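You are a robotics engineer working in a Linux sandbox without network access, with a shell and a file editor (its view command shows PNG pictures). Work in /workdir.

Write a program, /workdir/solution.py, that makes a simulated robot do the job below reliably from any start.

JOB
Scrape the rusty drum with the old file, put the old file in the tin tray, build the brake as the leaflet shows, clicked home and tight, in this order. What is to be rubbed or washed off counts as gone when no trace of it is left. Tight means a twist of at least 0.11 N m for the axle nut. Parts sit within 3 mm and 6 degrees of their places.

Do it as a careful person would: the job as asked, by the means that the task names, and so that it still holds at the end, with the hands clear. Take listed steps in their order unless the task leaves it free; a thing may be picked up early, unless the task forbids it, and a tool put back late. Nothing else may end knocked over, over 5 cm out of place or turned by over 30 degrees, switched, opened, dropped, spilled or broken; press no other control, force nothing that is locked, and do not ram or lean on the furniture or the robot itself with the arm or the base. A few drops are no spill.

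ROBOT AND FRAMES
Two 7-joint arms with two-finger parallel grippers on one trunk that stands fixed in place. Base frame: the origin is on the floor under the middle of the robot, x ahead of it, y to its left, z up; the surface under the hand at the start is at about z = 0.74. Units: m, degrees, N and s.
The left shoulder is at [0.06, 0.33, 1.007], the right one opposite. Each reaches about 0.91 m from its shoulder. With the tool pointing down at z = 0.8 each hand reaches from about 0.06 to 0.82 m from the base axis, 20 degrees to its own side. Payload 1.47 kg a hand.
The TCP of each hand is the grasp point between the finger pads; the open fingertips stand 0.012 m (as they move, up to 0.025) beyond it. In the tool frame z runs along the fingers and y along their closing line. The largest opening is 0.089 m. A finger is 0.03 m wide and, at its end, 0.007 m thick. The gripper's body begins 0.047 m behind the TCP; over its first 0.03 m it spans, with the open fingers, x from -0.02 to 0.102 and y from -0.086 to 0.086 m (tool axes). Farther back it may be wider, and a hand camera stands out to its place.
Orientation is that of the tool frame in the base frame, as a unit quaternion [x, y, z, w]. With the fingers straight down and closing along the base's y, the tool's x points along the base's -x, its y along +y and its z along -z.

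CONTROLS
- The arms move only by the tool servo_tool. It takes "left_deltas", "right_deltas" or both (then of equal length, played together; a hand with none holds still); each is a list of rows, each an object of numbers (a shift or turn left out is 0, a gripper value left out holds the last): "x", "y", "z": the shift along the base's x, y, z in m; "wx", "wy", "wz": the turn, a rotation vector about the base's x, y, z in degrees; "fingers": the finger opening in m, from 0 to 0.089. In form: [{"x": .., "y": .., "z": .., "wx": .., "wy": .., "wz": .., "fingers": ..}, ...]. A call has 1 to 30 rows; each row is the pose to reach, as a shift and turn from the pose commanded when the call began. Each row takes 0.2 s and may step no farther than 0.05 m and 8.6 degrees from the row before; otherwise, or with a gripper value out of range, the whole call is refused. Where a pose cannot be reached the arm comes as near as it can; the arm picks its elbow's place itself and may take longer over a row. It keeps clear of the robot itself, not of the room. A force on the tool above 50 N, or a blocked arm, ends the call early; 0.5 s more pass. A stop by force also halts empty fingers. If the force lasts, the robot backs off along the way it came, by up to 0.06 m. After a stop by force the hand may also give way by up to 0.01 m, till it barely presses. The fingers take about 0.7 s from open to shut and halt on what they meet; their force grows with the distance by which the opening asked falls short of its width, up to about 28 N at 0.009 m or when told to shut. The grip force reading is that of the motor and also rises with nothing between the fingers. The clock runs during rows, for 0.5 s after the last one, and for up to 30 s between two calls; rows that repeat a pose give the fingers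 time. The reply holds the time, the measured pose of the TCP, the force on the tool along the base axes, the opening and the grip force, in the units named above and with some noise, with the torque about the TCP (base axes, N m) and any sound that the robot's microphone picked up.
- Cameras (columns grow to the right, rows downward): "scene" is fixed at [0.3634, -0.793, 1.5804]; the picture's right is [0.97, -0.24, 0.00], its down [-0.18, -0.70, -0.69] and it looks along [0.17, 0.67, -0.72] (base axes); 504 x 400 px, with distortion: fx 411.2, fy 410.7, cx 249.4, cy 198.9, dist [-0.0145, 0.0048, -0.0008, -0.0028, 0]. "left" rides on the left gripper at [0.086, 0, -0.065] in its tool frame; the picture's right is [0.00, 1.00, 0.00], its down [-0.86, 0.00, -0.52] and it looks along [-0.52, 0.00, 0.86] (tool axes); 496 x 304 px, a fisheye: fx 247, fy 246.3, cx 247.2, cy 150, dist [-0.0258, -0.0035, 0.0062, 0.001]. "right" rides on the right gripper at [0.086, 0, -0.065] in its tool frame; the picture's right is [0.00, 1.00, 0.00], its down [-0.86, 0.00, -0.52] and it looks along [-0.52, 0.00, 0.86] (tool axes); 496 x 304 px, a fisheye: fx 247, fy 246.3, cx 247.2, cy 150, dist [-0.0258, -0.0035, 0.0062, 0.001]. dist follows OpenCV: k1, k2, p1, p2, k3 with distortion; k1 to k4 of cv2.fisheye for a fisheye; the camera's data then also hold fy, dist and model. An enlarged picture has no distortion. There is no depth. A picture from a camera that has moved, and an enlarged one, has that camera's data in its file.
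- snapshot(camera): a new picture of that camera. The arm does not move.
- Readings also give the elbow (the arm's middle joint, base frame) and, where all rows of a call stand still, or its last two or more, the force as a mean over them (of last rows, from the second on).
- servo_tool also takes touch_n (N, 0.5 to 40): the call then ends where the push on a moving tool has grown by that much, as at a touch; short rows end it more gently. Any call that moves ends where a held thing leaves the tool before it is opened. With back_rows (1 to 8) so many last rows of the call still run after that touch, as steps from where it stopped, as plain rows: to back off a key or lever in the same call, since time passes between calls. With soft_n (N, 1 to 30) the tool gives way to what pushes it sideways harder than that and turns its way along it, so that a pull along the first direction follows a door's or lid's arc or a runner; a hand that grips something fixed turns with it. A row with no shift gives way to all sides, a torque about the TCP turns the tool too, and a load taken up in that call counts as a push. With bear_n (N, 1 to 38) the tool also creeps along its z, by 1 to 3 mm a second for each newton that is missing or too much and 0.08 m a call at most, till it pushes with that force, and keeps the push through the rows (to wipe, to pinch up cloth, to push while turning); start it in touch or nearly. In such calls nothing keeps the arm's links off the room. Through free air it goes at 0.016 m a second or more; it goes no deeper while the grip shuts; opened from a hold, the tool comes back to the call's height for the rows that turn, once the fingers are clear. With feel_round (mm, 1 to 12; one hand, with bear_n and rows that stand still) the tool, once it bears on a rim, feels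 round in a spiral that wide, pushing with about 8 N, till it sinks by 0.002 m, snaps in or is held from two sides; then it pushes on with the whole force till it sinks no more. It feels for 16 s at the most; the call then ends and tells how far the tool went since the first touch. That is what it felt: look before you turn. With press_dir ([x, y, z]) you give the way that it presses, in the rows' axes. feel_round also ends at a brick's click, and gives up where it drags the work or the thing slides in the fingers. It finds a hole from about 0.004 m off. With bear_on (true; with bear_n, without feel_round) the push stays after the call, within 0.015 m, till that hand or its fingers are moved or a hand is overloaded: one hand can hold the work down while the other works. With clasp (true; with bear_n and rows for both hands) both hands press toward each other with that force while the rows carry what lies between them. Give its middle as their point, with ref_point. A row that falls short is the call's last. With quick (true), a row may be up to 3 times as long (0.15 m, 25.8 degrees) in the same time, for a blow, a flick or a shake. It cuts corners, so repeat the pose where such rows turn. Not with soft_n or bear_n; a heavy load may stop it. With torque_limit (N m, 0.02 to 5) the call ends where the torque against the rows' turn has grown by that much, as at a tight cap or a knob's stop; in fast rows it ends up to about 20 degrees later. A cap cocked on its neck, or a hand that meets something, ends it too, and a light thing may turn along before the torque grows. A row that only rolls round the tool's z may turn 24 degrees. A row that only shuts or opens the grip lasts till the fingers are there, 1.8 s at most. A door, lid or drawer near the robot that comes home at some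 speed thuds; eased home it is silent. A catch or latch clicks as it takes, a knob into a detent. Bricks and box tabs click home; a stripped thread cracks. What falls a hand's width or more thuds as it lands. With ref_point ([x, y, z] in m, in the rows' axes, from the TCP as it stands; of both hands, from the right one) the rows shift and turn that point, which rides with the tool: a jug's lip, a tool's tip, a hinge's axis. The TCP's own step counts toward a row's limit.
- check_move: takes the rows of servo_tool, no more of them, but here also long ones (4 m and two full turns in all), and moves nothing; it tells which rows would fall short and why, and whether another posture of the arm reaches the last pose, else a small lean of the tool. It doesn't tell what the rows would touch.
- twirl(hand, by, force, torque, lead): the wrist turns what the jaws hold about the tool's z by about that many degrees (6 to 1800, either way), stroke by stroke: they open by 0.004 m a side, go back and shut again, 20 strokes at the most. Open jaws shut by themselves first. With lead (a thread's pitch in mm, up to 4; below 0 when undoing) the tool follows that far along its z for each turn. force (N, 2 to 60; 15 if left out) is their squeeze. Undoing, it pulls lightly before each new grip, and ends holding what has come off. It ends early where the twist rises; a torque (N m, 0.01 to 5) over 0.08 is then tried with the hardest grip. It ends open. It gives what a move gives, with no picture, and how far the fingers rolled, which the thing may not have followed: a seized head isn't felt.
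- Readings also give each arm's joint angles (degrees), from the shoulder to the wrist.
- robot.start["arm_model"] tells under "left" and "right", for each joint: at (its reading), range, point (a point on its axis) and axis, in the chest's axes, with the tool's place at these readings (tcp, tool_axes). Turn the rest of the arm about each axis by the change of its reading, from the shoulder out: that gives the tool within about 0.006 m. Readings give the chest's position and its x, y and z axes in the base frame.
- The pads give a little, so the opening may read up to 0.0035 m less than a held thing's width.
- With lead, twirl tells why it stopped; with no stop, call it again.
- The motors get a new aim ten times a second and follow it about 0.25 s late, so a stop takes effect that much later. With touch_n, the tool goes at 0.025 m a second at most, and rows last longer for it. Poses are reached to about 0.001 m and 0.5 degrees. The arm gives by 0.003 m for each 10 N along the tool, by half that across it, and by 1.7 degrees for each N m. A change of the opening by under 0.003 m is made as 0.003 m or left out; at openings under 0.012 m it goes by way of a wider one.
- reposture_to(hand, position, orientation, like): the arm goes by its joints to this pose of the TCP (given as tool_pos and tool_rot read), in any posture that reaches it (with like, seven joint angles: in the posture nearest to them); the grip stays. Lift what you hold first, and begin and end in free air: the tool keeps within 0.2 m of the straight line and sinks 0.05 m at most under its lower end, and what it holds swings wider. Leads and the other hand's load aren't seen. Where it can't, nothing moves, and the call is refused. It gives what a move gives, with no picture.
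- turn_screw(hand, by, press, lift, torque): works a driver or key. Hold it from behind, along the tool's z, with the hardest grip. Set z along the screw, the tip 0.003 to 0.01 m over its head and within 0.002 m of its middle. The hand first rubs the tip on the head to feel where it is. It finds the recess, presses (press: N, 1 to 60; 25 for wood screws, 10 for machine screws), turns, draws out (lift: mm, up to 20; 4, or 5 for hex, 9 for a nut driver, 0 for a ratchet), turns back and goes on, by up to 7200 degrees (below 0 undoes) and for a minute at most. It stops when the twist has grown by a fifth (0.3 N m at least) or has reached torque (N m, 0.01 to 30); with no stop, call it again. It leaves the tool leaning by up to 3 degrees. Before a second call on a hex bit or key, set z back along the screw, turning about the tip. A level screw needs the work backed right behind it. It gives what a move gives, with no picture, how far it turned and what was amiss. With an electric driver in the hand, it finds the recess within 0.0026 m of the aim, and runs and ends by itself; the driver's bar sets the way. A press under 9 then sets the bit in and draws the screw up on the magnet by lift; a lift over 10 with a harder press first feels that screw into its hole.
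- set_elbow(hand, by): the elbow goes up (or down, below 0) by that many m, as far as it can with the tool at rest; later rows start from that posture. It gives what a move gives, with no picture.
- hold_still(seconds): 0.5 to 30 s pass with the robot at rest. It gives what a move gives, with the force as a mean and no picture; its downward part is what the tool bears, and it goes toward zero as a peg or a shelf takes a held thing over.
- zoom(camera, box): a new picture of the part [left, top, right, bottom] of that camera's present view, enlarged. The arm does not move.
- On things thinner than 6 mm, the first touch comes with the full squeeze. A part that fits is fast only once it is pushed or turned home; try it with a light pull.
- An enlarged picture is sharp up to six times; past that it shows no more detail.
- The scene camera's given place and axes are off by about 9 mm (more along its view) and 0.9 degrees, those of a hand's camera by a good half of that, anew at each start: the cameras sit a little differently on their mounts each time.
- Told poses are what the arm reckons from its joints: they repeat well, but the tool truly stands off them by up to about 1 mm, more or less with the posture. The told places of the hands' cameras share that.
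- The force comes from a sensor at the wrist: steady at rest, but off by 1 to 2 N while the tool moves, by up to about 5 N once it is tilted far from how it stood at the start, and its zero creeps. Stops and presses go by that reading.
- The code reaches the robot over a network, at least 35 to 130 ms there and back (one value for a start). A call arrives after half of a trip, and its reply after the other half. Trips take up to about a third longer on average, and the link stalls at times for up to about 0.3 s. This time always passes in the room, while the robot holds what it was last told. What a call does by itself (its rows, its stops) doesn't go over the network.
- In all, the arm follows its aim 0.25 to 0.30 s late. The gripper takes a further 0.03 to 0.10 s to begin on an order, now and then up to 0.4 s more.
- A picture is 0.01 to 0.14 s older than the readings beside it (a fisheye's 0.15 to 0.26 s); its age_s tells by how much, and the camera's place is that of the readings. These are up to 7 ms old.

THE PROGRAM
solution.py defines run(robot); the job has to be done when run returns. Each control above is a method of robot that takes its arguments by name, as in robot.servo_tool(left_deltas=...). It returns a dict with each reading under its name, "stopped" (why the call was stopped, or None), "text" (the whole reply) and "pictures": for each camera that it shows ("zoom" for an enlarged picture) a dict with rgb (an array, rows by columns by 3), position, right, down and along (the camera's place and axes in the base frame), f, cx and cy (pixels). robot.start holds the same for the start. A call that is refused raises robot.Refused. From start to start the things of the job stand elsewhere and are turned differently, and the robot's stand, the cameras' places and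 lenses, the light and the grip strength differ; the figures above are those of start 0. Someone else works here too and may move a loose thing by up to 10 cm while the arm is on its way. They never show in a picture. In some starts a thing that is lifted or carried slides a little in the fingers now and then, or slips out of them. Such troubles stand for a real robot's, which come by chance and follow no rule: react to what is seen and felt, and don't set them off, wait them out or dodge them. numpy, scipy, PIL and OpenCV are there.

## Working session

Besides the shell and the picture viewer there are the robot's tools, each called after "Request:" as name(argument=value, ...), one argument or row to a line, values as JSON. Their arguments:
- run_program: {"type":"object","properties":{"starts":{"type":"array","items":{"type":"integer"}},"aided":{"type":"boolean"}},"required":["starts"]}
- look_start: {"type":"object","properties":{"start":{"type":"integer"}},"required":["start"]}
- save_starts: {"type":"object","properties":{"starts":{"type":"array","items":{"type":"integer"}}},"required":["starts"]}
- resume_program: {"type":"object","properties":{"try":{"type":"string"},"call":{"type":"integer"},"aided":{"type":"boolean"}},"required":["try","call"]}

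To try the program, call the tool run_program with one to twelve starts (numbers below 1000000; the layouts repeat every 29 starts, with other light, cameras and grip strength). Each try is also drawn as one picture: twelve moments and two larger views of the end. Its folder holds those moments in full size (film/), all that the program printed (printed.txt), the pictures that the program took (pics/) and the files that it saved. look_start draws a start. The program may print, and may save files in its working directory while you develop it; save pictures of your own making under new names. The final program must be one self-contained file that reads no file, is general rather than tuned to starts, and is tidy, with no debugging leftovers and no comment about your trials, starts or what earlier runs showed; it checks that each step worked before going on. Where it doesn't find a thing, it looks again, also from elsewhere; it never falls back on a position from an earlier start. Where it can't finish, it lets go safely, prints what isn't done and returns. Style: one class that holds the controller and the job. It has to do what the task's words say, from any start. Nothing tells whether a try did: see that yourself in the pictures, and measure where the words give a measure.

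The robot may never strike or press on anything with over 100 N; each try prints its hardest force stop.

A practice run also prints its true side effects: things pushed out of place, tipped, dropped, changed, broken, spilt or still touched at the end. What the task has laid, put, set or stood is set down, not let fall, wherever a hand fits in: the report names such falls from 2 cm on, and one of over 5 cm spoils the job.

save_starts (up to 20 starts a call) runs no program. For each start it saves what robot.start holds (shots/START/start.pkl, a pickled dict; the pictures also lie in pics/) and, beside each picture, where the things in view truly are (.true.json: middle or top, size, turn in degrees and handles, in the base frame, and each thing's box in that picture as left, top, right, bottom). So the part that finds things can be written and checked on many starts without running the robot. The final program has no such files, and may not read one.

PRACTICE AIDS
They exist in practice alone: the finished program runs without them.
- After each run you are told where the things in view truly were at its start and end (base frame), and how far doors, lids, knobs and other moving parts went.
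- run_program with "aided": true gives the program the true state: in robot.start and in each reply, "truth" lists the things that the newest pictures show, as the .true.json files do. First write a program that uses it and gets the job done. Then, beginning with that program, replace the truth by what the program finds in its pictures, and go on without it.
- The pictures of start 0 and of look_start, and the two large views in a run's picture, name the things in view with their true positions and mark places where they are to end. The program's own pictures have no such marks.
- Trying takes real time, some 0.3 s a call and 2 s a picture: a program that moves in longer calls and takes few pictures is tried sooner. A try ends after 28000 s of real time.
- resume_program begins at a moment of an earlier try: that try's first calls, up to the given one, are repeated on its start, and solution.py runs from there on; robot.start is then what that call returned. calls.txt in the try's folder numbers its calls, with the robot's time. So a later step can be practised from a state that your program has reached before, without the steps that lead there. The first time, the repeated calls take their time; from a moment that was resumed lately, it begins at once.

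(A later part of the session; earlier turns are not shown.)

```bash
cd /workdir && ls && wc -l src/* && cat a1.py
```

```text
__pycache__
a1.py
big.pkl
c1.py
c2.py
cal.pkl
cal0.pkl
d1.py
e1.py
e10.py
e11.py
e12.py
e13.py
e2.py
e3.py
e4.py
e5.py
e6.py
e7.py
e8.py
e9.py
m1.py
m10.py
m11.py
m12.py
m13.py
m14.py
m15.py
m16.py
m17.py
m18.py
m19.py
m2.py
m20.py
m21.py
m22.py
m23.py
m24.py
m25.py
m26.py
m27.py
m28.py
m29.py
m3.py
m30.py
m4.py
m5.py
m6.py
m7.py
m8.py
m9.py
pics
poses0.pkl
runs
shots
solution.py
src
start0
tools
view
w0.py
   13 src/00_head.py
   96 src/10_geom.py
  183 src/20_shapes.py
  308 src/30_vision.py
  216 src/40_hand.py
  266 src/50_robot.py
  122 src/55_survey.py
   46 src/58_grasping.py
  201 src/60_handling.py
   52 src/70_brake.py
 1503 total
def main(j):
    first=int(RESUME[0]) if 'RESUME' in globals() else -1
    if first<0: j.find_plate(); j.survey()
    for n,step in enumerate(STEPS[:11]):
        if n>=first:
            checkpoint(j,str(n)); j.attempt(j.mount_part,*step)
            th=[t for t in j.all(step[0]) if t.get('fixed') and norm((t['pose']-j.plate@step[1])[:2,3])<1 and (step[0]!='shoe' or t['pose'][1,0]*step[1][1,0]>0)][0]; c,r=j.ball(th); k=len(LOG)
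            vs=j.screened(j.views(c,max(42,r+14)),th); p,sh=fit(j.shapes[th['kind']],th['pose'],vs); mark(k,th['kind'],p,'seated'); print('   [%d] seated'%k,step[0],(p-th['pose'])[:3,3],twist(th['pose'],p),'q %.2f'%sh.mean())
    checkpoint(j,'11')
```

```bash
cd /workdir && cat src/00_head.py src/10_geom.py src/20_shapes.py
```

```text
"""Scrape the rusty drum, put the file in the tin tray and build the drum brake.

Lengths are in mm and angles in degrees; a pose is a 4 x 4 matrix.
"""

from functools import cache

import cv2
import numpy as np
from scipy.ndimage import median_filter
from scipy.optimize import least_squares
from scipy.spatial import KDTree
from scipy.spatial.transform import Rotation


# ---------------------------------------------------------------- geometry

X, Y, Z = np.eye(3)


def unit(v):
    v = np.asarray(v, float)
    return v / np.maximum(np.linalg.norm(v, axis=-1, keepdims=True), 1e-12)


def norm(v):
    return np.linalg.norm(v, axis=-1)


def compass(degrees):
    """Level unit vectors with these headings."""
    a = np.radians(degrees)
    return np.stack([np.cos(a), np.sin(a), 0 * a], -1)


def heading(v):
    return np.degrees(np.arctan2(v[..., 1], v[..., 0]))


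def angle(a, b):
    return np.degrees(np.arccos(np.clip((unit(a) * unit(b)).sum(-1), -1, 1)))


def wrap(degrees, period=360):
    return (degrees + period / 2) % period - period / 2


def shift(*xyz):
    """Pose (4 x 4, mm) that only shifts."""
    pose = np.eye(4)
    pose[:3, 3] = np.hstack(xyz)
    return pose


def turn(rotvec, about=(0, 0, 0)):
    """Pose that turns by a rotation vector (degrees) about a point."""
    pose = np.eye(4)
    pose[:3, :3] = cv2.Rodrigues(np.radians(np.asarray(rotvec, float)))[0]
    pose[:3, 3] = about - pose[:3, :3] @ about
    return pose


def frame(z, x=X, origin=(0, 0, 0)):
    """Pose with this z axis and its x axis as near to x as it can be."""
    z = unit(z)
    y = np.cross(z, x)
    y = unit(y if norm(y) > 1e-6 else np.cross(z, np.roll(x, 1)))
    pose = shift(origin)
    pose[:3, :3] = np.stack([np.cross(y, z), y, z], 1)
    return pose


def placed(pose, origin):
    """The same orientation at another place."""
    return shift(origin - pose[:3, 3]) @ pose


def inv(pose):
    back = np.eye(4)
    back[:3, :3] = pose[:3, :3].T
    back[:3, 3] = -pose[:3, 3] @ pose[:3, :3]
    return back


def apply(pose, points):
    return np.asarray(points, float) @ pose[:3, :3].T + pose[:3, 3]


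def twist(a, b):
    """Rotation vector (degrees, base axes) that takes pose a to pose b."""
    return Rotation.from_matrix(b[:3, :3] @ a[:3, :3].T).as_rotvec(degrees=True)


def nudged(pose, step):
    """Pose shifted by step[:3] and turned by step[3:], both in its own axes."""
    return pose @ shift(step[:3]) @ turn(step[3:6])


def grid(*axes):
    return np.stack(np.meshgrid(*axes, indexing="ij"), -1).reshape(-1, len(axes)).astype(float)


def spaced(low, high, step):
    return np.linspace(low, high, max(2, int(np.ceil((high - low) / step)) + 1))


def downward(yaw, pitch=0, roll=0):
    """Fingers down, camera toward yaw; pitch tips the fingers toward the camera's side."""
    return turn(yaw * Z) @ turn(-pitch * Y) @ turn((180 + roll) * X)


# ---------------------------------------------------------------- shapes
# A shape is a dict of lists: "solids" (inside tests), "edges" (point, tangent),
# "walls" (round faces, whose outline depends on the eye) and "skin" (surface points).


def ring(centre, radius, step, span=180):
    count = max(10, int(np.radians(2 * span) * radius / step))
    out = compass((np.arange(count) + 0.5) * 2 * span / count - span)
    return dict(edges=[np.hstack([centre + radius * out, np.cross(Z, out)])])


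def line(a, b, step):
    a, b = np.array(a, float), np.array(b, float)
    count = max(1, round(norm(b - a) / step))
    along = (np.arange(count)[:, None] + 0.5) / count
    return dict(edges=[np.hstack([a + (b - a) * along, np.tile(unit(b - a), (count, 1))])])


def join(*shapes):
    return {key: sum((s.get(key, []) for s in shapes), []) for key in ("solids", "edges", "walls", "skin")}


def moved(pose, shape):
    shape, back = join(shape), inv(pose)
    return dict(
        solids=[lambda p, inside=inside: inside(apply(back, p)) for inside in shape["solids"]],
        edges=[np.hstack([apply(pose, e[:, :3]), e[:, 3:] @ pose[:3, :3].T]) for e in shape["edges"]],
        walls=[(pose @ own, *rest) for own, *rest in shape["walls"]],
        skin=[apply(pose, s) for s in shape["skin"]])


def lathe(profile, step, span=180, creases=None):
    """Solid made by turning a closed (radius, height) profile about z, by span to either side."""
    corners = np.array(profile, float)
    low, cell = corners.min(0) - 0.3, 0.1
    section = np.zeros(((corners.max(0) + 0.4 - low) / cell).astype(int)[::-1], np.uint8)
    cv2.fillPoly(section, [np.round((corners - low) / cell).astype(np.int32)], 1)

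    def inside(p):
        col = np.clip((np.hypot(p[..., 0], p[..., 1]) - low[0]) / cell + 0.5, 0, section.shape[1] - 1)
        row = np.clip((p[..., 2] - low[1]) / cell + 0.5, 0, section.shape[0] - 1)
        hit = section[row.astype(int), col.astype(int)] > 0
        return hit if span == 180 else hit & (np.abs(heading(p)) < span)

    pieces = [dict(solids=[inside])]
    for i, (a, b) in enumerate(zip(corners, np.roll(corners, -1, 0))):
        if a[0] > 0 and (creases is None or i in creases):
            pieces.append(ring(a[1] * Z, a[0], step, span))
        if b[1] - a[1] > step / 2 and a[0] > 0:
            pieces.append(dict(walls=[(np.eye(4), a, b, span, round((b[1] - a[1]) / step + 0.01))]))
        if span < 180:
            pieces += [line(a[0] * out + a[1] * Z, b[0] * out + b[1] * Z, step)
                       for out in compass(np.array([-span, span]))]
        for along in spaced(0, norm(b - a), 3)[:-1]:
            radius, height = a + unit(b - a) * along
            pieces.append(dict(skin=[ring(height * Z, radius, 3, span)["edges"][0][:, :3]]))
    return join(*pieces)


def tube(inner, outer, bottom, top, step, **more):
    return lathe([(inner, bottom), (outer, bottom), (outer, top), (inner, top)], step, **more)


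def rod(a, b, radius, step, **more):
    a, b = np.array(a, float), np.array(b, float)
    return moved(frame(b - a, origin=a), tube(0, radius, 0, norm(b - a), step, **more))


def block(low, high, step):
    low, high = np.array(low, float), np.array(high, float)
    corners = grid(*zip(low, high))
    points = grid(*(spaced(a, b, max(3, step / 2)) for a, b in zip(low, high)))
    return join(dict(solids=[lambda p: ((p > low) & (p < high)).all(-1)],
                     skin=[points[((points == low) | (points == high)).any(1)]]),
                *(line(a, b, step) for a in corners for b in corners
                  if (a != b).sum() == 1 and (b >= a).all()))


def loop(x, y, height, step):
    """The edges of a level rectangle that reaches x and y to either side."""
    corners = np.array([(x, y, height), (-x, y, height), (-x, -y, height), (x, -y, height)])
    edges = [line(a, b, step)["edges"][0] for a, b in zip(corners, np.roll(corners, 1, 0))]
    return dict(edges=edges, skin=[edge[:, :3] for edge in edges])


def blind(shape):
    """The shape as an obstacle only."""
    return dict(solids=shape["solids"], skin=shape["skin"])


def finished(*pieces):
    shape = join(*pieces)
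    shape.update(edges=np.vstack([np.zeros((0, 6))] + shape["edges"]), skin=np.vstack(shape["skin"]))
    middle = shape["skin"].mean(0)
    shape.update(radius=norm(shape["skin"]).max(), middle=middle, size=norm(shape["skin"] - middle).max())
    return shape


def hidden(shape, points, eye):
    """Which points the shape hides from the eye (all in the shape's axes)."""
    far = shape["radius"] + min(norm(points).max(), 2 * shape["radius"])
    reach = np.geomspace(2.5, far + 2, int(24 + far / 5)) - 2
    ray = points[:, None] + unit(eye - points)[:, None] * reach[:, None]
    return np.any([inside(ray).any(1) for inside in shape["solids"]], 0)


def outline(shape, eye):
    """The edge samples (point, tangent) of a shape that show from the eye."""
    edges, lifts = [shape["edges"]], [0 * shape["edges"][:, :3]]
    for pose, a, b, span, count in shape["walls"]:
        own = apply(inv(pose), eye)
        slope = (b[0] - a[0]) / (b[1] - a[1])
        cosine = (a[0] + slope * (own[2] - a[1])) / max(np.hypot(*own[:2]), 1e-6)
        if abs(cosine) > 0.9:
            continue
        for side in wrap(heading(own) + np.degrees(np.arccos(cosine)) * np.array([-1, 1])):
            if abs(side) <= span:
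                out = compass(side)
                ends = apply(pose, [a[0] * out + a[1] * Z, b[0] * out + b[1] * Z])
                edges += line(*ends, norm(ends[1] - ends[0]) / count)["edges"]
                lifts.append(np.tile(0.3 * pose[:3, :3] @ out, (count, 1)))
    edges = np.vstack(edges)
    return edges[~hidden(shape, edges[:, :3] + np.vstack(lifts), eye)]


STUD = 54.5
BOARD = np.array([340.0, 210.0, 12.0])


def make_shapes():
    """The things of the job, in mm, each with z up as it sits in the finished brake."""
    both = (-1, 1)
    hexagon = 10.97 * compass(np.arange(7) * 60.0)
    boot = [(0, 18), (11, 18), (11, 20), (10.3, 22), (7.5, 22.5), (7, 25), (4, 25), (4, 27), (0, 27)]
    return dict(
        bearing=finished(lathe([(8.7, -5), (9.7, -6), (19, -6), (19.95, -5), (19.95, 5), (19, 6), (9.7, 6), (8.7, 5)], 2.5),
                         *(ring(6 * s * Z, r, 2.5) for s in both for r in (12, 17))),
        spacer=finished(lathe([(8.8, -19), (9.8, -20), (12, -20), (12, 20), (9.8, 20), (8.8, 19)], 2)),
        coil=finished(tube(3.8, 6.2, -6.2, 6.2, 1.2)),
        retainer=finished(lathe([(2.5, -3), (3.5, -4), (8, -4), (8, 4), (3.5, 4), (2.5, 3)], 1.2)),
        nut=finished(tube(6.2, 12.7, -6, -3.6, 1.8, creases=[0, 1, 2]), tube(6.2, 9.8, -3.6, 6, 1.8, creases=[3]),
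                     *(line(a + z * Z, b + z * Z, 1.8) for a, b in zip(hexagon, hexagon[1:]) for z in (-3.6, 6)),
                     *(line(a - 3.6 * Z, a + 6 * Z, 1.8) for a in hexagon[1:])),
        cap=finished(lathe([(23.5, -18), (25.6, -18), (25.6, 14), (22, 18), (0, 18), (0, 15), (23.5, 13)], 3,
                           creases=[0, 1, 2, 3])),
        cylinder=finished(rod(-18 * Y, 18 * Y, 11, 2), block((-10, -13, -16), (10, 13, -8.5), 2),
                          *(moved(frame(s * Y), lathe(boot, 2, creases=[7])) for s in both)),
        spring=finished(rod(-35 * Y, 35 * Y, 4.6, 3, creases=[]),
                        *(rod((0, 38 * s, -4), (0, 55.9 * s, -4), 0.9, 1.5, creases=[]) for s in both),
                        *(rod((0, 55 * s, -4), (0, 55 * s, -13.7), 0.9, 1, creases=[]) for s in both)),
        shoe=finished(tube(83, 85, 0, 30, 5, span=61), tube(85, 89, 0, 30, 5, span=52, creases=[1, 2]),
                      tube(57, 83, 13, 16, 5, span=61, creases=[0, 3]),
                      *(ring((x, y * s, 16), r, 1.5) for s in both for x, y, r in ((55, 40, 2.6), (40, 55, 3.5))),
                      ring((69, 0, 16), 2.6, 1.5)),
        plate=finished(lathe([(0, -4), (101.9, -4), (101.9, 7), (99.3, 7), (99.3, 0), (0, 0)], 9, creases=[1, 2, 3, 4]),
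                       lathe([(0, 0), (16, 0), (16, 12), (8.4, 12), (8.4, 73.5), (5.9, 76.2), (5.9, 93), (5, 94),
                              (0, 94)], 2.5, creases=[1, 2, 5, 7]),
                       *(moved(shift(x, y * s, 0), lathe([(0, 0), (r, 0), (r, top - 0.6 * r), (0.43 * r, top), (0, top)],
                                                         2.5, creases=[3]))
                         for s in both for x, y, r, top in ((0, 69, 2, 37), (-55, 40, 3, 27))),
                       blind(block((53, -16, 0), (79, 16, 3.5), 3)), blind(block((-77, -77, -59), (77, 77, -40), 9))),
        board=finished(loop(*BOARD[:2] / 2, BOARD[2], 3),
                       *(blind(block((x - 4, y - 10, 12), (x + 4, y + 10, 22), 3))
                         for x, y in grid((-135, -85), (-5, 45)))),
        block=finished(block((-30, -15, 0), (30, 15, 10), 4)),
        leaflet=finished(moved(turn(30 * Y), block((0, -210, 0), (1, 210, 297), 12)),
                         blind(block((50, -210, 0), (210, 210, 80), 24))),
        file=finished(moved(frame(X, Y), lathe([(0, -125), (7, -125), (12, -118), (12, -51), (9, -33), (8, -33), (8, -21),
                                                (0, -21)], 3, creases=[1, 5, 6])),
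                      block((-5, -10, -2), (125, 10, 2), 5), blind(block((-21, -6, -2), (-5, 6, 2), 5))),
        tray=finished(loop(149, 44.5, 19, 6), loop(146.5, 42, 19, 6),
                      *(blind(block((x, y, 0), (x + 2 + 296 * long, y + 89 - 87 * long, 20), 6))
                        for x, y, long in ((-149, -44.5, 0), (147, -44.5, 0), (-149, -44.5, 1), (-149, 42.5, 1)))),
        drum=finished(lathe([(91.5, 0), (95, 0), (97.5, 5), (97.5, 10), (95, 10.5), (95, 42.5), (92, 45.5),
                             (26, 45.5), (26, 41.5), (89.5, 41.5), (89.5, 3)], 6, creases=[0, 1, 5, 6]),
                      lathe([(26, 11), (26, 61), (23.5, 61.5), (23.5, 66.2), (22.8, 67), (21.4, 67), (20.2, 66),
                             (20.2, 61), (13.4, 61), (13.4, 21), (20.2, 21), (20.2, 12.5), (22, 11)], 3,
                            creases=[0, 3, 5, 8, 9, 12]),
                      *(moved(shift(STUD * out), lathe([(0, 45.5), (4.8, 45.5), (4.8, 72), (4.1, 73), (0, 73)], 2,
                                                       creases=[3])) for out in compass(np.arange(4) * 90.0))),
    )
```

```bash
cd /workdir && cat src/40_hand.py src/50_robot.py
```

```text
# ---------------------------------------------------------------- hand and arm

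MOUNT = frame((-0.5171, 0, 0.856), Y, (86.2, 0, -65.1))
WIDE = 89


def fingertip(opening):
    """How far the fingertips stand beyond the TCP."""
    return np.sqrt(55 ** 2 - (opening / 2 - 9) ** 2) - 30


@cache
def hand_boxes(opening):
    """The hand as boxes (low and high corner, tool axes); all but the fingers have a margin."""
    half, tip = opening / 2, fingertip(opening)
    side = [(-15, half, tip - 12, 15, half + 7, tip),
            (-15, half, tip - 44, 15, half + 12.5, tip - 12),
            (-16, half, tip - 56, 16, half + 25, tip - 37),
            (-17, half, -95, 17, 52 + 0.8 * half, tip - 52)]
    middle = [(-22, -52, -80, 22, 52, -46.5), (-39, -54, -170, 39, 54, -68), (-62, -35, -150, 0, 35, -78),
              (68, -24, -102, 114, 24, -58), (0, -18, -150, 114, 18, -85), (-55, -55, -300, 55, 55, -150)]
    mirrored = [(x0, -y1, z0, x1, -y0, z1) for x0, y0, z0, x1, y1, z1 in side]
    return np.array(side + mirrored + middle, float).reshape(-1, 2, 3)


def corners_of(boxes):
    return boxes[:, grid((0, 1), (0, 1), (0, 1)).astype(int), np.arange(3)].reshape(-1, 3)


def box_distance(boxes, points, limit=30):
    """Least distance from points to boxes, along a box axis (below 0 inside), at most limit."""
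    points = np.ascontiguousarray(points.T, np.float32)
    near = (points > boxes[:, 0].min(0)[:, None] - limit) & (points < boxes[:, 1].max(0)[:, None] + limit)
    points = points[:, near[0] & near[1] & near[2]]
    middle, half = boxes.mean(1).T.astype(np.float32), (boxes[:, 1] - boxes[:, 0]).T.astype(np.float32) / 2
    out = np.abs(points[:, None] - middle[..., None]) - half[..., None]
    return float(out.max(0).min(initial=limit))


@cache
def hand_frame(opening):
    """Points on the edges of the hand's boxes."""
    return np.vstack([line(a, b, 3 + abs(a[2]) / 20)["edges"][0][:, :3] for box in hand_boxes(opening)
                      for a in corners_of(box[None]) for b in corners_of(box[None])
                      if (a != b).sum() == 1 and (b >= a).all()])


def hands_apart(one, one_opening, other, other_opening):
    """Free distance between two hands."""
    return min(box_distance(hand_boxes(one_opening), apply(inv(one) @ other, hand_frame(other_opening)), 12),
               box_distance(hand_boxes(other_opening), apply(inv(other) @ one, hand_frame(one_opening)), 12))


def drawn_back(tool, distance):
    return tool @ shift(-distance * Z)


def make_arm(model, chest):
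    axes, points = unit(model["axis"]) @ chest[:3, :3].T, apply(chest, 1000 * np.array(model["point"]))
    twists = np.zeros((7, 4, 4))
    twists[:, :3, :3] = np.cross(axes[:, None], -np.eye(3))
    twists[:, :3, 3] = np.cross(points, axes)
    tool = chest @ frame(model["tool_axes"][2], model["tool_axes"][0], 1000 * np.array(model["tcp"]))
    return dict(at=np.array(model["at"]), range=np.array(model["range"]), axes=axes, points=points,
                twists=twists, squares=twists @ twists, tool=tool, shoulder=points[1])


def forward(arm, joints):
    """The tool's pose and each joint's axis and place at these joint angles."""
    t = np.radians(joints - arm["at"])[:, None, None]
    links = np.eye(4) + np.sin(t) * arm["twists"] + (1 - np.cos(t)) * arm["squares"]
    for i in range(1, 7):
        links[i] = links[i - 1] @ links[i]
    axes = np.einsum("ijk,ik->ij", links[:, :3, :3], arm["axes"])
    points = np.einsum("ijk,ik->ij", links[:, :3, :3], arm["points"]) + links[:, :3, 3]
    return links[6] @ arm["tool"], axes, points


def wrist_turn(arm, tools):
    """How far the camera's side is turned from pointing away from the shoulder."""
    x, z = tools[..., :3, 0], tools[..., :3, 2]
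    level = x + x[..., 2:] / np.maximum(1 - z[..., 2:], 1e-6) * (z - Z)
    return wrap(heading(level) - heading(tools[..., :3, 3] - 247 * z - arm["shoulder"]))


def strain(arm, tools):
    """A quick measure of how awkward poses are for the arm; infinite out of its reach."""
    z = tools[..., :3, 2]
    wrist = tools[..., :3, 3] - 247 * z - arm["shoulder"]
    stretch = norm(wrist - 76 * unit(wrist - z * (wrist * z).sum(-1, keepdims=True)))
    lean = angle(z, -Z)
    cost = (lean / 40) ** 2 + (np.maximum(stretch - 605, 0) / 30) ** 2 + (np.maximum(280 - stretch, 0) / 60) ** 2
    cost += (wrist_turn(arm, tools) / 170) ** 4
    return np.where((stretch < 644) & (stretch > 170) & (lean < 100), cost, np.inf)


def posture(arm, tool, margin=10):
    """Joint angles with the elbow up that reach the pose, well within their ranges, or None."""
    if not np.isfinite(strain(arm, tool)):
        return None
    facing = heading(tool[:3, 3] - 247 * tool[:3, 2] - arm["shoulder"])
    joints = np.array([np.sign(arm["axes"][0, 2]) * facing, 15, 0, 85, 0, 70,
                       np.sign(arm["axes"][6, 2]) * wrist_turn(arm, tool)])
    for i in range(28):
        now, axes, points = forward(arm, joints)
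        miss = np.r_[(tool[:3, 3] - now[:3, 3]) / 300, cv2.Rodrigues(tool[:3, :3] @ now[:3, :3].T)[0][:, 0]]
        if i > 12 and norm(miss) < 1e-3:
            joints[6] = wrap(joints[6])
            inside = (joints > arm["range"][:, 0] + margin) & (joints < arm["range"][:, 1] - margin)
            return joints if inside.all() else None
        slopes = np.vstack([np.cross(axes, now[:3, 3] - points).T / 300, axes.T])
        back = slopes.T @ np.linalg.inv(slopes @ slopes.T + 5e-4 * np.eye(6))
        relax = -0.5 * np.radians(joints) * [0, 0, 1, 0, 1, 0, 0] * (i < 10)
        step = np.degrees(back @ (miss - slopes @ relax) + relax)
        joints = joints + step * min(1, 25 / (np.abs(step).max() + 1e-9))
    return None


def between(a, b, step=45, swing=8):
    """Poses on the straight way from a to b, the last being b."""
    way, spin = b[:3, 3] - a[:3, 3], twist(a, b)
    count = max(1, int(np.ceil(max(norm(way) / step, norm(spin) / swing))))
    return [placed(turn(spin * k) @ a, a[:3, 3] + way * k) for k in np.arange(1, count + 1) / count]


def lifted(pose, height):
    return shift(height * Z) @ pose


# ---------------------------------------------------------------- grasps

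def symmetries(kind):
    """The turns that leave a part looking the same."""
    step = dict(nut=60, cylinder=180, spring=180, shoe=360, file=360).get(kind, 15)
    flips = (0,) if kind in ("nut", "cap", "cylinder", "spring") else (0, 180)
    return np.array([turn(flip * X, 15 * Z * (kind == "shoe")) @ turn(spin * Z)
                     for flip in flips for spin in range(0, 360, step)])


def pinches(kind):
    """Where a part can be pinched: frame (y along the closing line), width, pad contact (x, z) and its worth."""
    down = downward(0)

    def upright(low, high):
        return grid([0], spaced(low, high, 0.7))

    if kind == "shoe":
        return [(turn(a * Z) @ shift(85.4, 0, 23.5) @ downward(side), 7.3, grid(spaced(-13, 13, 2), spaced(-6, 6, 1)))
                for a in range(-45, 46, 15) for side in (90, -90)]
    if kind == "spring":
        return [(turn(a * Y) @ shift(0, y, 0) @ downward(90), 9.6, grid(spaced(-35, 35, 2) - y, (-1, 0, 1)))
                for a in (0, 90, 180, 270) for y in (0, -10, 10, -20, 20, -30, 30)]
    if kind == "cylinder":
        return [(down, 54, grid(spaced(-2.5, 2.5, 1), spaced(-2.5, 2.5, 1)))]
    width, contact = dict(bearing=(40, upright(-5, 5)), spacer=(24, upright(-20, 20)), coil=(13.3, upright(-6.5, 6.5)),
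                          retainer=(16, upright(-4, 4)), cap=(51.5, upright(-14, 18)),
                          nut=(19, grid(spaced(-5, 5, 1), spaced(-6, 3.4, 0.7))))[kind]
    return [(down, width, contact)]


def make_grasps(kind, shape):
    """Tool poses in the part's axes that hold it well, with their costs, and its width in the fingers."""
    tools, costs = [], []
    reach, slack = dict(spacer=20, cap=18).get(kind, 6), dict(shoe=5).get(kind, 1.6)
    for base, width, contact in pinches(kind):
        tip = fingertip(width)
        contact = np.c_[contact[:, 0], 0 * contact[:, 0], contact[:, 1]]
        pitches = np.arange(-180, 180, 10) if kind in ("cylinder", "nut", "cap") else \
            np.arange(-50, 51, 10) if kind in ("shoe", "spring") else np.arange(-90, 91, 10)
        offsets = (0, -5, 5, -10, 10) if kind not in ("shoe", "spring") else (0,)
        for pitch, aside, depth in grid(pitches, offsets, spaced(-reach / 2, reach + 4, reach / 4)):
            tool = turn(pitch * Y) @ shift(aside, 0, depth - tip)
            x, _, z = apply(inv(tool), contact).T
            under = (np.abs(x) < 14.3) & (z < tip - 0.7) & (z > tip - 40)
            share = under.mean() * max(1, np.ptp(contact[:, 0]) / 30)
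            if share < 0.33:
                continue
            part = apply(inv(base @ tool), shape["skin"])
            if min(box_distance(hand_boxes(width + spare), part, 1) for spare in (slack, 9)) < 0.1:
                continue
            tools.append(base @ tool)
            off_centre = norm(base[:2, 3] - shape["skin"][:, :2].mean(0))
            costs.append(-np.log(min(share, 1)) + (aside / 14) ** 2 + 1 / (2 + tip - z[under].mean())
                         + (off_centre / 45) ** 2)
    return dict(tool=np.array(tools), width=width, cost=np.array(costs), spins=symmetries(kind))


def opened(width, spare=9):
    """An opening that leaves a part of this width free."""
    return min(max(width + spare, 13), WIDE)


OTHER = dict(left="right", right="left")
HEADROOM = 58

# ---------------------------------------------------------------- the job

# What lies about: how many of each, and the colour by which it is told from the bench.
STOCK = dict(file=(1, "odd"), shoe=(2, "odd"), spring=(2, "red"), bearing=(2, "odd"), cap=(1, "grey"),
             cylinder=(1, "odd"), spacer=(1, "dark"), coil=(2, "green"), nut=(1, "odd"), retainer=(2, "odd"))

# The leaflet's steps: part, its pose on the backing plate, the height from which it is brought down, the push.
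STEPS = [("cylinder", shift(66, 0, 18), 8, 16),
         ("shoe", turn(90 * Z), 30, 12), ("shoe", turn(-90 * Z), 30, 12),
         ("spring", shift(40, 0, 22), 12, 14), ("spring", shift(-40, 0, 22), 12, 14),
         ("coil", shift(0, 69, 22.5), 26, 5), ("coil", shift(0, -69, 22.5), 26, 5),
         ("retainer", shift(0, 69, 33), 12, 16), ("retainer", shift(0, -69, 33), 12, 16),
         ("bearing", shift(0, 0, 18), 86, 16), ("spacer", shift(0, 0, 44), 74, 8),
         ("drum", shift(0, 0, 3), 0, 0),
         ("bearing", shift(0, 0, 70), 34, 16), ("nut", shift(0, 0, 82), 22, 5), ("cap", shift(0, 0, 82), 34, 16)]

# The bench in the axes of the plate, which is bolted to it: its top, and the places that are looked over.
BENCH = np.array([(-284, -640), (400, 742)])
TILES = [(-130, 130), (-130, 450), (160, 470), (160, 200), (50, -280), (-170, -250)]


class Trouble(Exception):
    """A step did not work."""


class Surprise(Trouble):
    """Things are not as they were thought to be."""


class BrakeJob:
    """Controller for both arms, and the job."""

    def __init__(self, robot):
        self.robot, self.state = robot, robot.start
        chest = frame(self.state["chest axes"][2], self.state["chest axes"][0],
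                      1000 * np.array(self.state["chest position"]))
        self.arm = {hand: make_arm(robot.start["arm_model"][hand], chest) for hand in ("left", "right")}
        self.lens = {hand: robot.start["pictures"][hand] for hand in self.arm}
        self.mount = dict.fromkeys(self.arm, MOUNT)
        self.load = dict.fromkeys(self.arm)
        self.shapes = make_shapes()
        self.grasps = cache(lambda kind: make_grasps(kind, self.shapes[kind]))
        self.bias = {hand: np.zeros(3) for hand in self.arm}
        self.aim = {hand: self.tool(hand) for hand in self.arm}
        self.things, self.plate, self.board, self.table = [], None, None, 740.0

    # ------------------------------------------------------------ readings

    def tool(self, hand):
        pose = shift(1000 * np.array(self.state[hand + "_tool_pos"]) + self.bias[hand])
        pose[:3, :3] = Rotation.from_quat(self.state[hand + "_tool_rot"]).as_matrix()
        return pose

    def width(self, hand):
        return 1000 * self.state[hand + "_grip_width"]

    def force(self, hand):
        return np.array(self.state[hand + "_contact_force"])

    def joints(self, hand):
        return np.array(self.state[hand + "_joint angles"])

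    def call(self, control, **arguments):
        """Runs a control that gives readings; tells why it stopped, if it did."""
        self.state = getattr(self.robot, control)(**arguments)
        return self.state["stopped"]

    def rest(self, seconds=0.5):
        self.call("hold_still", seconds=seconds)

    # ------------------------------------------------------------ moving

    def follow(self, paths, opening=None, **options):
        """Plays a list of poses for each hand in paths, going on from the poses last aimed at."""
        length = max(map(len, paths.values()))
        for first in range(0, length, 30):
            rows = {}
            for hand, path in paths.items():
                aim, rows[hand + "_deltas"] = self.aim[hand], []
                for pose in path[first:first + 30]:
                    row = dict(zip(("x", "y", "z", "wx", "wy", "wz"),
                                   np.r_[(pose - aim)[:3, 3] / 1000, twist(aim, pose)].tolist()))
                    rows[hand + "_deltas"].append(row if opening is None else dict(row, fingers=opening / 1000))
                    self.aim[hand] = pose
            stopped = self.call("servo_tool", **rows, **options)
            if stopped or "bear_n" in options:
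                self.aim.update({hand: self.tool(hand) for hand in paths})
            if stopped:
                return stopped
        return None

    def move(self, hand, goal, step=45, opening=None, **options):
        """Straight move of a free hand, measured from where it truly stands."""
        self.aim[hand] = self.tool(hand)
        return self.follow({hand: between(self.aim[hand], goal, step) + [goal]}, opening, **options)

    def align(self, hand, goal, step=30):
        """Straight move that is repeated till the hand stands exactly."""
        for _ in range(3):
            if self.move(hand, goal, step, **({"touch_n": 12} if step < 10 else {})):
                raise Trouble("the hand met something on its way")
            if norm((self.tool(hand) - goal)[:3, 3]) < 0.3 and norm(twist(self.tool(hand), goal)) < 0.3:
                return

    def rise(self, hand, height, step=20):
        return self.follow({hand: between(self.aim[hand], lifted(self.aim[hand], height), step)})

    def fingers(self, hand, opening):
        return self.follow({hand: [self.aim[hand]]}, opening)

    def press(self, hand, force, seconds=1.6, **options):
        """Pushes down with this force; the push leans toward the shoulder, since the arm gives away from it."""
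        way = unit(0.23 * unit((self.arm[hand]["shoulder"] - self.tool(hand)[:3, 3]) * [1, 1, 0]) - Z)
        return self.follow({hand: [self.aim[hand]] * round(seconds / 0.2)}, bear_n=force, press_dir=way.tolist(),
                           **options)

    def unload(self, hand, free):
        """Gives way till the hand feels what it felt in free air."""
        self.move(hand, self.tool(hand))
        for _ in range(4):
            if norm(push := self.force(hand) - free) < 1.5:
                return
            self.follow({hand: [shift(push * [0.12, 0.12, 0.3]) @ self.aim[hand]] * 3})

    def ground(self, points):
        """Height of the table, or of the parts board, under each point."""
        height = np.full(points.shape[:-1], self.table)
        if self.board is not None:
            height[(np.abs(apply(inv(self.board), points)[..., :2]) < BOARD[:2] / 2).all(-1)] += BOARD[2]
        return height

    def obstacles(self, *but):
        """Surface points of all that is known to stand about."""
        skins = [apply(thing["pose"], self.shapes[thing["kind"]]["skin"]) for thing in self.things
                 if not any(thing is other for other in (*but, *self.load.values()))]
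        return np.vstack([np.zeros((0, 3))] + skins)

    def room(self, tool, boxes, points, limit=16, grace=0):
        """Free distance round boxes that ride with the tool."""
        corners = apply(tool, corners_of(boxes))
        points = points[points[:, 2] > corners[:, 2].min() - limit]
        return min((corners[:, 2] - self.ground(corners)).min() + grace,
                   box_distance(boxes, apply(inv(tool), points), limit))

    def above(self, tool, boxes):
        """Height of the boxes' lowest corner over the table."""
        return apply(tool, corners_of(boxes))[:, 2].min() - self.table

    def bulk(self, hand):
        """The hand and its load as boxes."""
        boxes, thing = hand_boxes(round(self.width(hand))), self.load[hand]
        if thing is None:
            return boxes
        skin = apply(thing["held"], self.shapes[thing["kind"]]["skin"])
        return np.concatenate([boxes, [[skin.min(0), skin.max(0)]]])

    def raised(self, hand, pose, level):
        """A pose at least this high, near the given one, with its joint angles."""
        inward = unit((self.arm[hand]["shoulder"] - pose[:3, 3]) * [1, 1, 0])
        for pull in (0, 25, 50, 90, -50, -100) if pose[2, 3] < level else (0,):
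            above = shift(pull * inward) @ lifted(pose, max(level - pose[2, 3], 0))
            if (joints := posture(self.arm[hand], above, 6)) is not None:
                return above, joints
        return None, None

    def travel(self, hand, goal):
        """Takes the hand through free air to the goal, as low as is safe."""
        arm, start, boxes, points = self.arm[hand], self.tool(hand), self.bulk(hand), self.obstacles()
        clear = min(14, self.room(start, boxes, points) - 0.5, self.room(goal, boxes, points) - 0.5)

        def free(poses, headroom=0):
            return all(self.room(pose, boxes, points) > clear and self.above(pose, boxes) > headroom for pose in poses)

        if norm(twist(start, goal)) < 12 and norm((goal - start)[:2, 3]) < 15 and free(between(start, goal, 8, 3)):
            return self.align(hand, goal, 45)
        for level in self.table + np.array([0, 90, 130, 170, 210, 260, 320]):
            up, begin = (start, self.joints(hand)) if start[2, 3] >= level else self.raised(hand, start, level)
            down, end = self.raised(hand, goal, level)
            if up is None or down is None or not free(between(start, up, 8) + between(down, goal, 8)):
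                continue
            steps = np.linspace(begin, end, 3 + int(np.abs(end - begin) @ [4, 4, 2, 3, 2, 2, 1] / 6))
            if not free((forward(arm, joints)[0] for joints in steps[1:-1]), HEADROOM - 5):
                continue
            if up is not start and self.move(hand, up):
                raise Trouble("the hand was stopped as it rose")
            try:
                stopped = self.call("reposture_to", hand=hand, position=((down[:3, 3] - self.bias[hand]) / 1000).tolist(),
                                    orientation=Rotation.from_matrix(down[:3, :3]).as_quat().tolist(),
                                    like=end.tolist())
            except self.robot.Refused:
                start = self.tool(hand)
                continue
            self.aim[hand] = self.tool(hand)
            if stopped or (level > goal[2, 3] and self.move(hand, goal)):
                raise Trouble("the hand was stopped on its way")
            return None
        raise Trouble("there is no free way for the " + hand + " hand")

    def park(self, hand):
        side = np.sign(self.arm[hand]["shoulder"][1])
        home = placed(downward(20 * side), self.arm[hand]["shoulder"] + (280, 150 * side, 60))
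        if norm((self.tool(hand) - home)[:3, 3]) > 20:
            self.travel(hand, home)

    # ------------------------------------------------------------ looking

    def picture(self, hand, centre, radius):
        """An enlarged view, from where the hand stands, of the ball with this centre and radius."""
        self.rest()
        lens, tool = self.lens[hand], self.tool(hand)
        ray = apply(inv(tool @ self.mount[hand]), centre)
        middle = np.radians(angle(ray, Z)) * lens["f"] * unit(ray[:2]) + (lens["cx"], lens["cy"])
        half = np.clip(lens["f"] * np.arctan(radius / norm(ray)), 30, 140)
        middle = np.clip(middle, half, np.array(lens["rgb"].shape[1::-1]) - half)
        shot = self.robot.zoom(camera=hand, box=np.r_[middle - half, middle + half].tolist())["pictures"]["zoom"]
        return dict(rgb=shot["rgb"], pose=tool @ self.mount[hand], f=shot["f"], c=np.array([shot["cx"], shot["cy"]]),
                    hand=hand, tool=tool, fingers=hand_boxes(round(self.width(hand)))[:8])

    def viewpoints(self, hand, centre, distance, radius, count, apart):
        """Hand poses from which the camera sees a place from sides that lie so many degrees apart."""
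        arm, points, boxes = self.arm[hand], self.obstacles(), self.bulk(hand)
        spot = MOUNT[:3, 3] + distance * turn(-np.clip(55 * radius / distance, 17, 30) * Y)[:3, 2]
        outward = heading(centre - arm["shoulder"])
        tools = np.array([placed(downward(outward + yaw, pitch, roll), centre) @ shift(-spot) for yaw, pitch, roll
                          in grid(np.arange(-135, 136, 45), (-12, 2, 17, 32, 47, 60), (-22, 0, 22))])
        eyes = unit(tools[:, :3] @ MOUNT[:, 3] - centre)
        cost = 0.5 * strain(arm, tools) + (angle(eyes, Z) / (0.8 * apart)) ** 2
        aside = points[(points[:, 2] > centre[2] + 25) & (norm(points - centre) < distance)] - centre
        cost += [30 * (radius < 90 and (norm(np.cross(aside, eye)) < 14).any()) for eye in eyes]
        chosen, last = [], self.tool(hand)
        while len(chosen) < count:
            order = cost + np.array([norm(twist(last, tool)) for tool in tools]) / 250
            for i in np.argsort(order)[:np.isfinite(order).sum()]:
                if self.above(tools[i], boxes) > HEADROOM and self.room(tools[i], boxes, points) > 15 \
                        and posture(arm, tools[i]) is not None:
                    break
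                cost[i] = np.inf
            else:
                break
            chosen.append(last := tools[i])
            cost += 12 * np.maximum(1 - angle(eyes, eyes[i]) / apart, 0) ** 2
        return chosen

    def views(self, centre, radius, count=2, apart=48, hand=None):
        """Views of the ball with this centre and radius, by the given hand or else by the nearer one."""
        hand = hand or min(self.arm, key=lambda side: norm(self.arm[side]["shoulder"] - centre) + 60 * (side == "right"))
        self.park(OTHER[hand])
        if radius > 90 and self.load[hand] is None and self.width(hand) < WIDE - 3:
            self.fingers(hand, WIDE)
        found = []
        for tool in self.viewpoints(hand, centre, np.interp(radius, (70, 115, 250), (165, 250, 440)), radius, count, apart):
            self.travel(hand, tool)
            found.append(self.picture(hand, centre, radius))
        return found

    def screened(self, views, thing):
        """The views, each knowing which other things may hide this one."""
        centre, radius = self.ball(thing)
        screens = [(self.shapes[other["kind"]], other["pose"]) for other in self.things if other is not thing
                   and other["kind"] != "board" and norm(self.ball(other)[0] - centre) < self.ball(other)[1] + radius + 30]
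        return [dict(view, screens=screens) for view in views]

    def ball(self, thing):
        """Centre and radius of a ball round the thing."""
        shape = self.shapes[thing["kind"]]
        return apply(thing["pose"], shape["middle"]), shape["size"]

    def glance(self, hand, thing, spread, span=3):
        """One look at a thing from where the hand stands: its pose and support, which is None if too little shows.

        spread tells how far it may be off along and about the axes of the pose spread[1].
        """
        shape, pose, (centre, radius), (limits, axes) = self.shapes[thing["kind"]], thing["pose"], self.ball(thing), spread
        (view,) = self.screened([self.picture(hand, centre, radius + 12)], thing)
        shown = showing(shape, pose, view)
        if len(shown) < 20:
            return pose, None
        axes = placed(axes, centre)
        ways = [np.array([0.0]) if limit < 0.5 else spaced(-span, span, 1) for limit in limits[:3]]
        start = search(shape, [pose], grid(*ways) @ axes[:3, :3].T, [view], 1, 1, shown)[0]
        step = settle(lambda s: [(view, carried(nudged(axes, s) @ inv(axes) @ pose, shown))],
                      np.r_[(start - pose)[:3, 3] @ axes[:3, :3], 0, 0, 0], limits, (2, 1.3, 0.9, 0.6, 0.35, 0.2))
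        pose = nudged(axes, step) @ inv(axes) @ pose
        return pose, support(view, carried(pose, shown)).mean()
```

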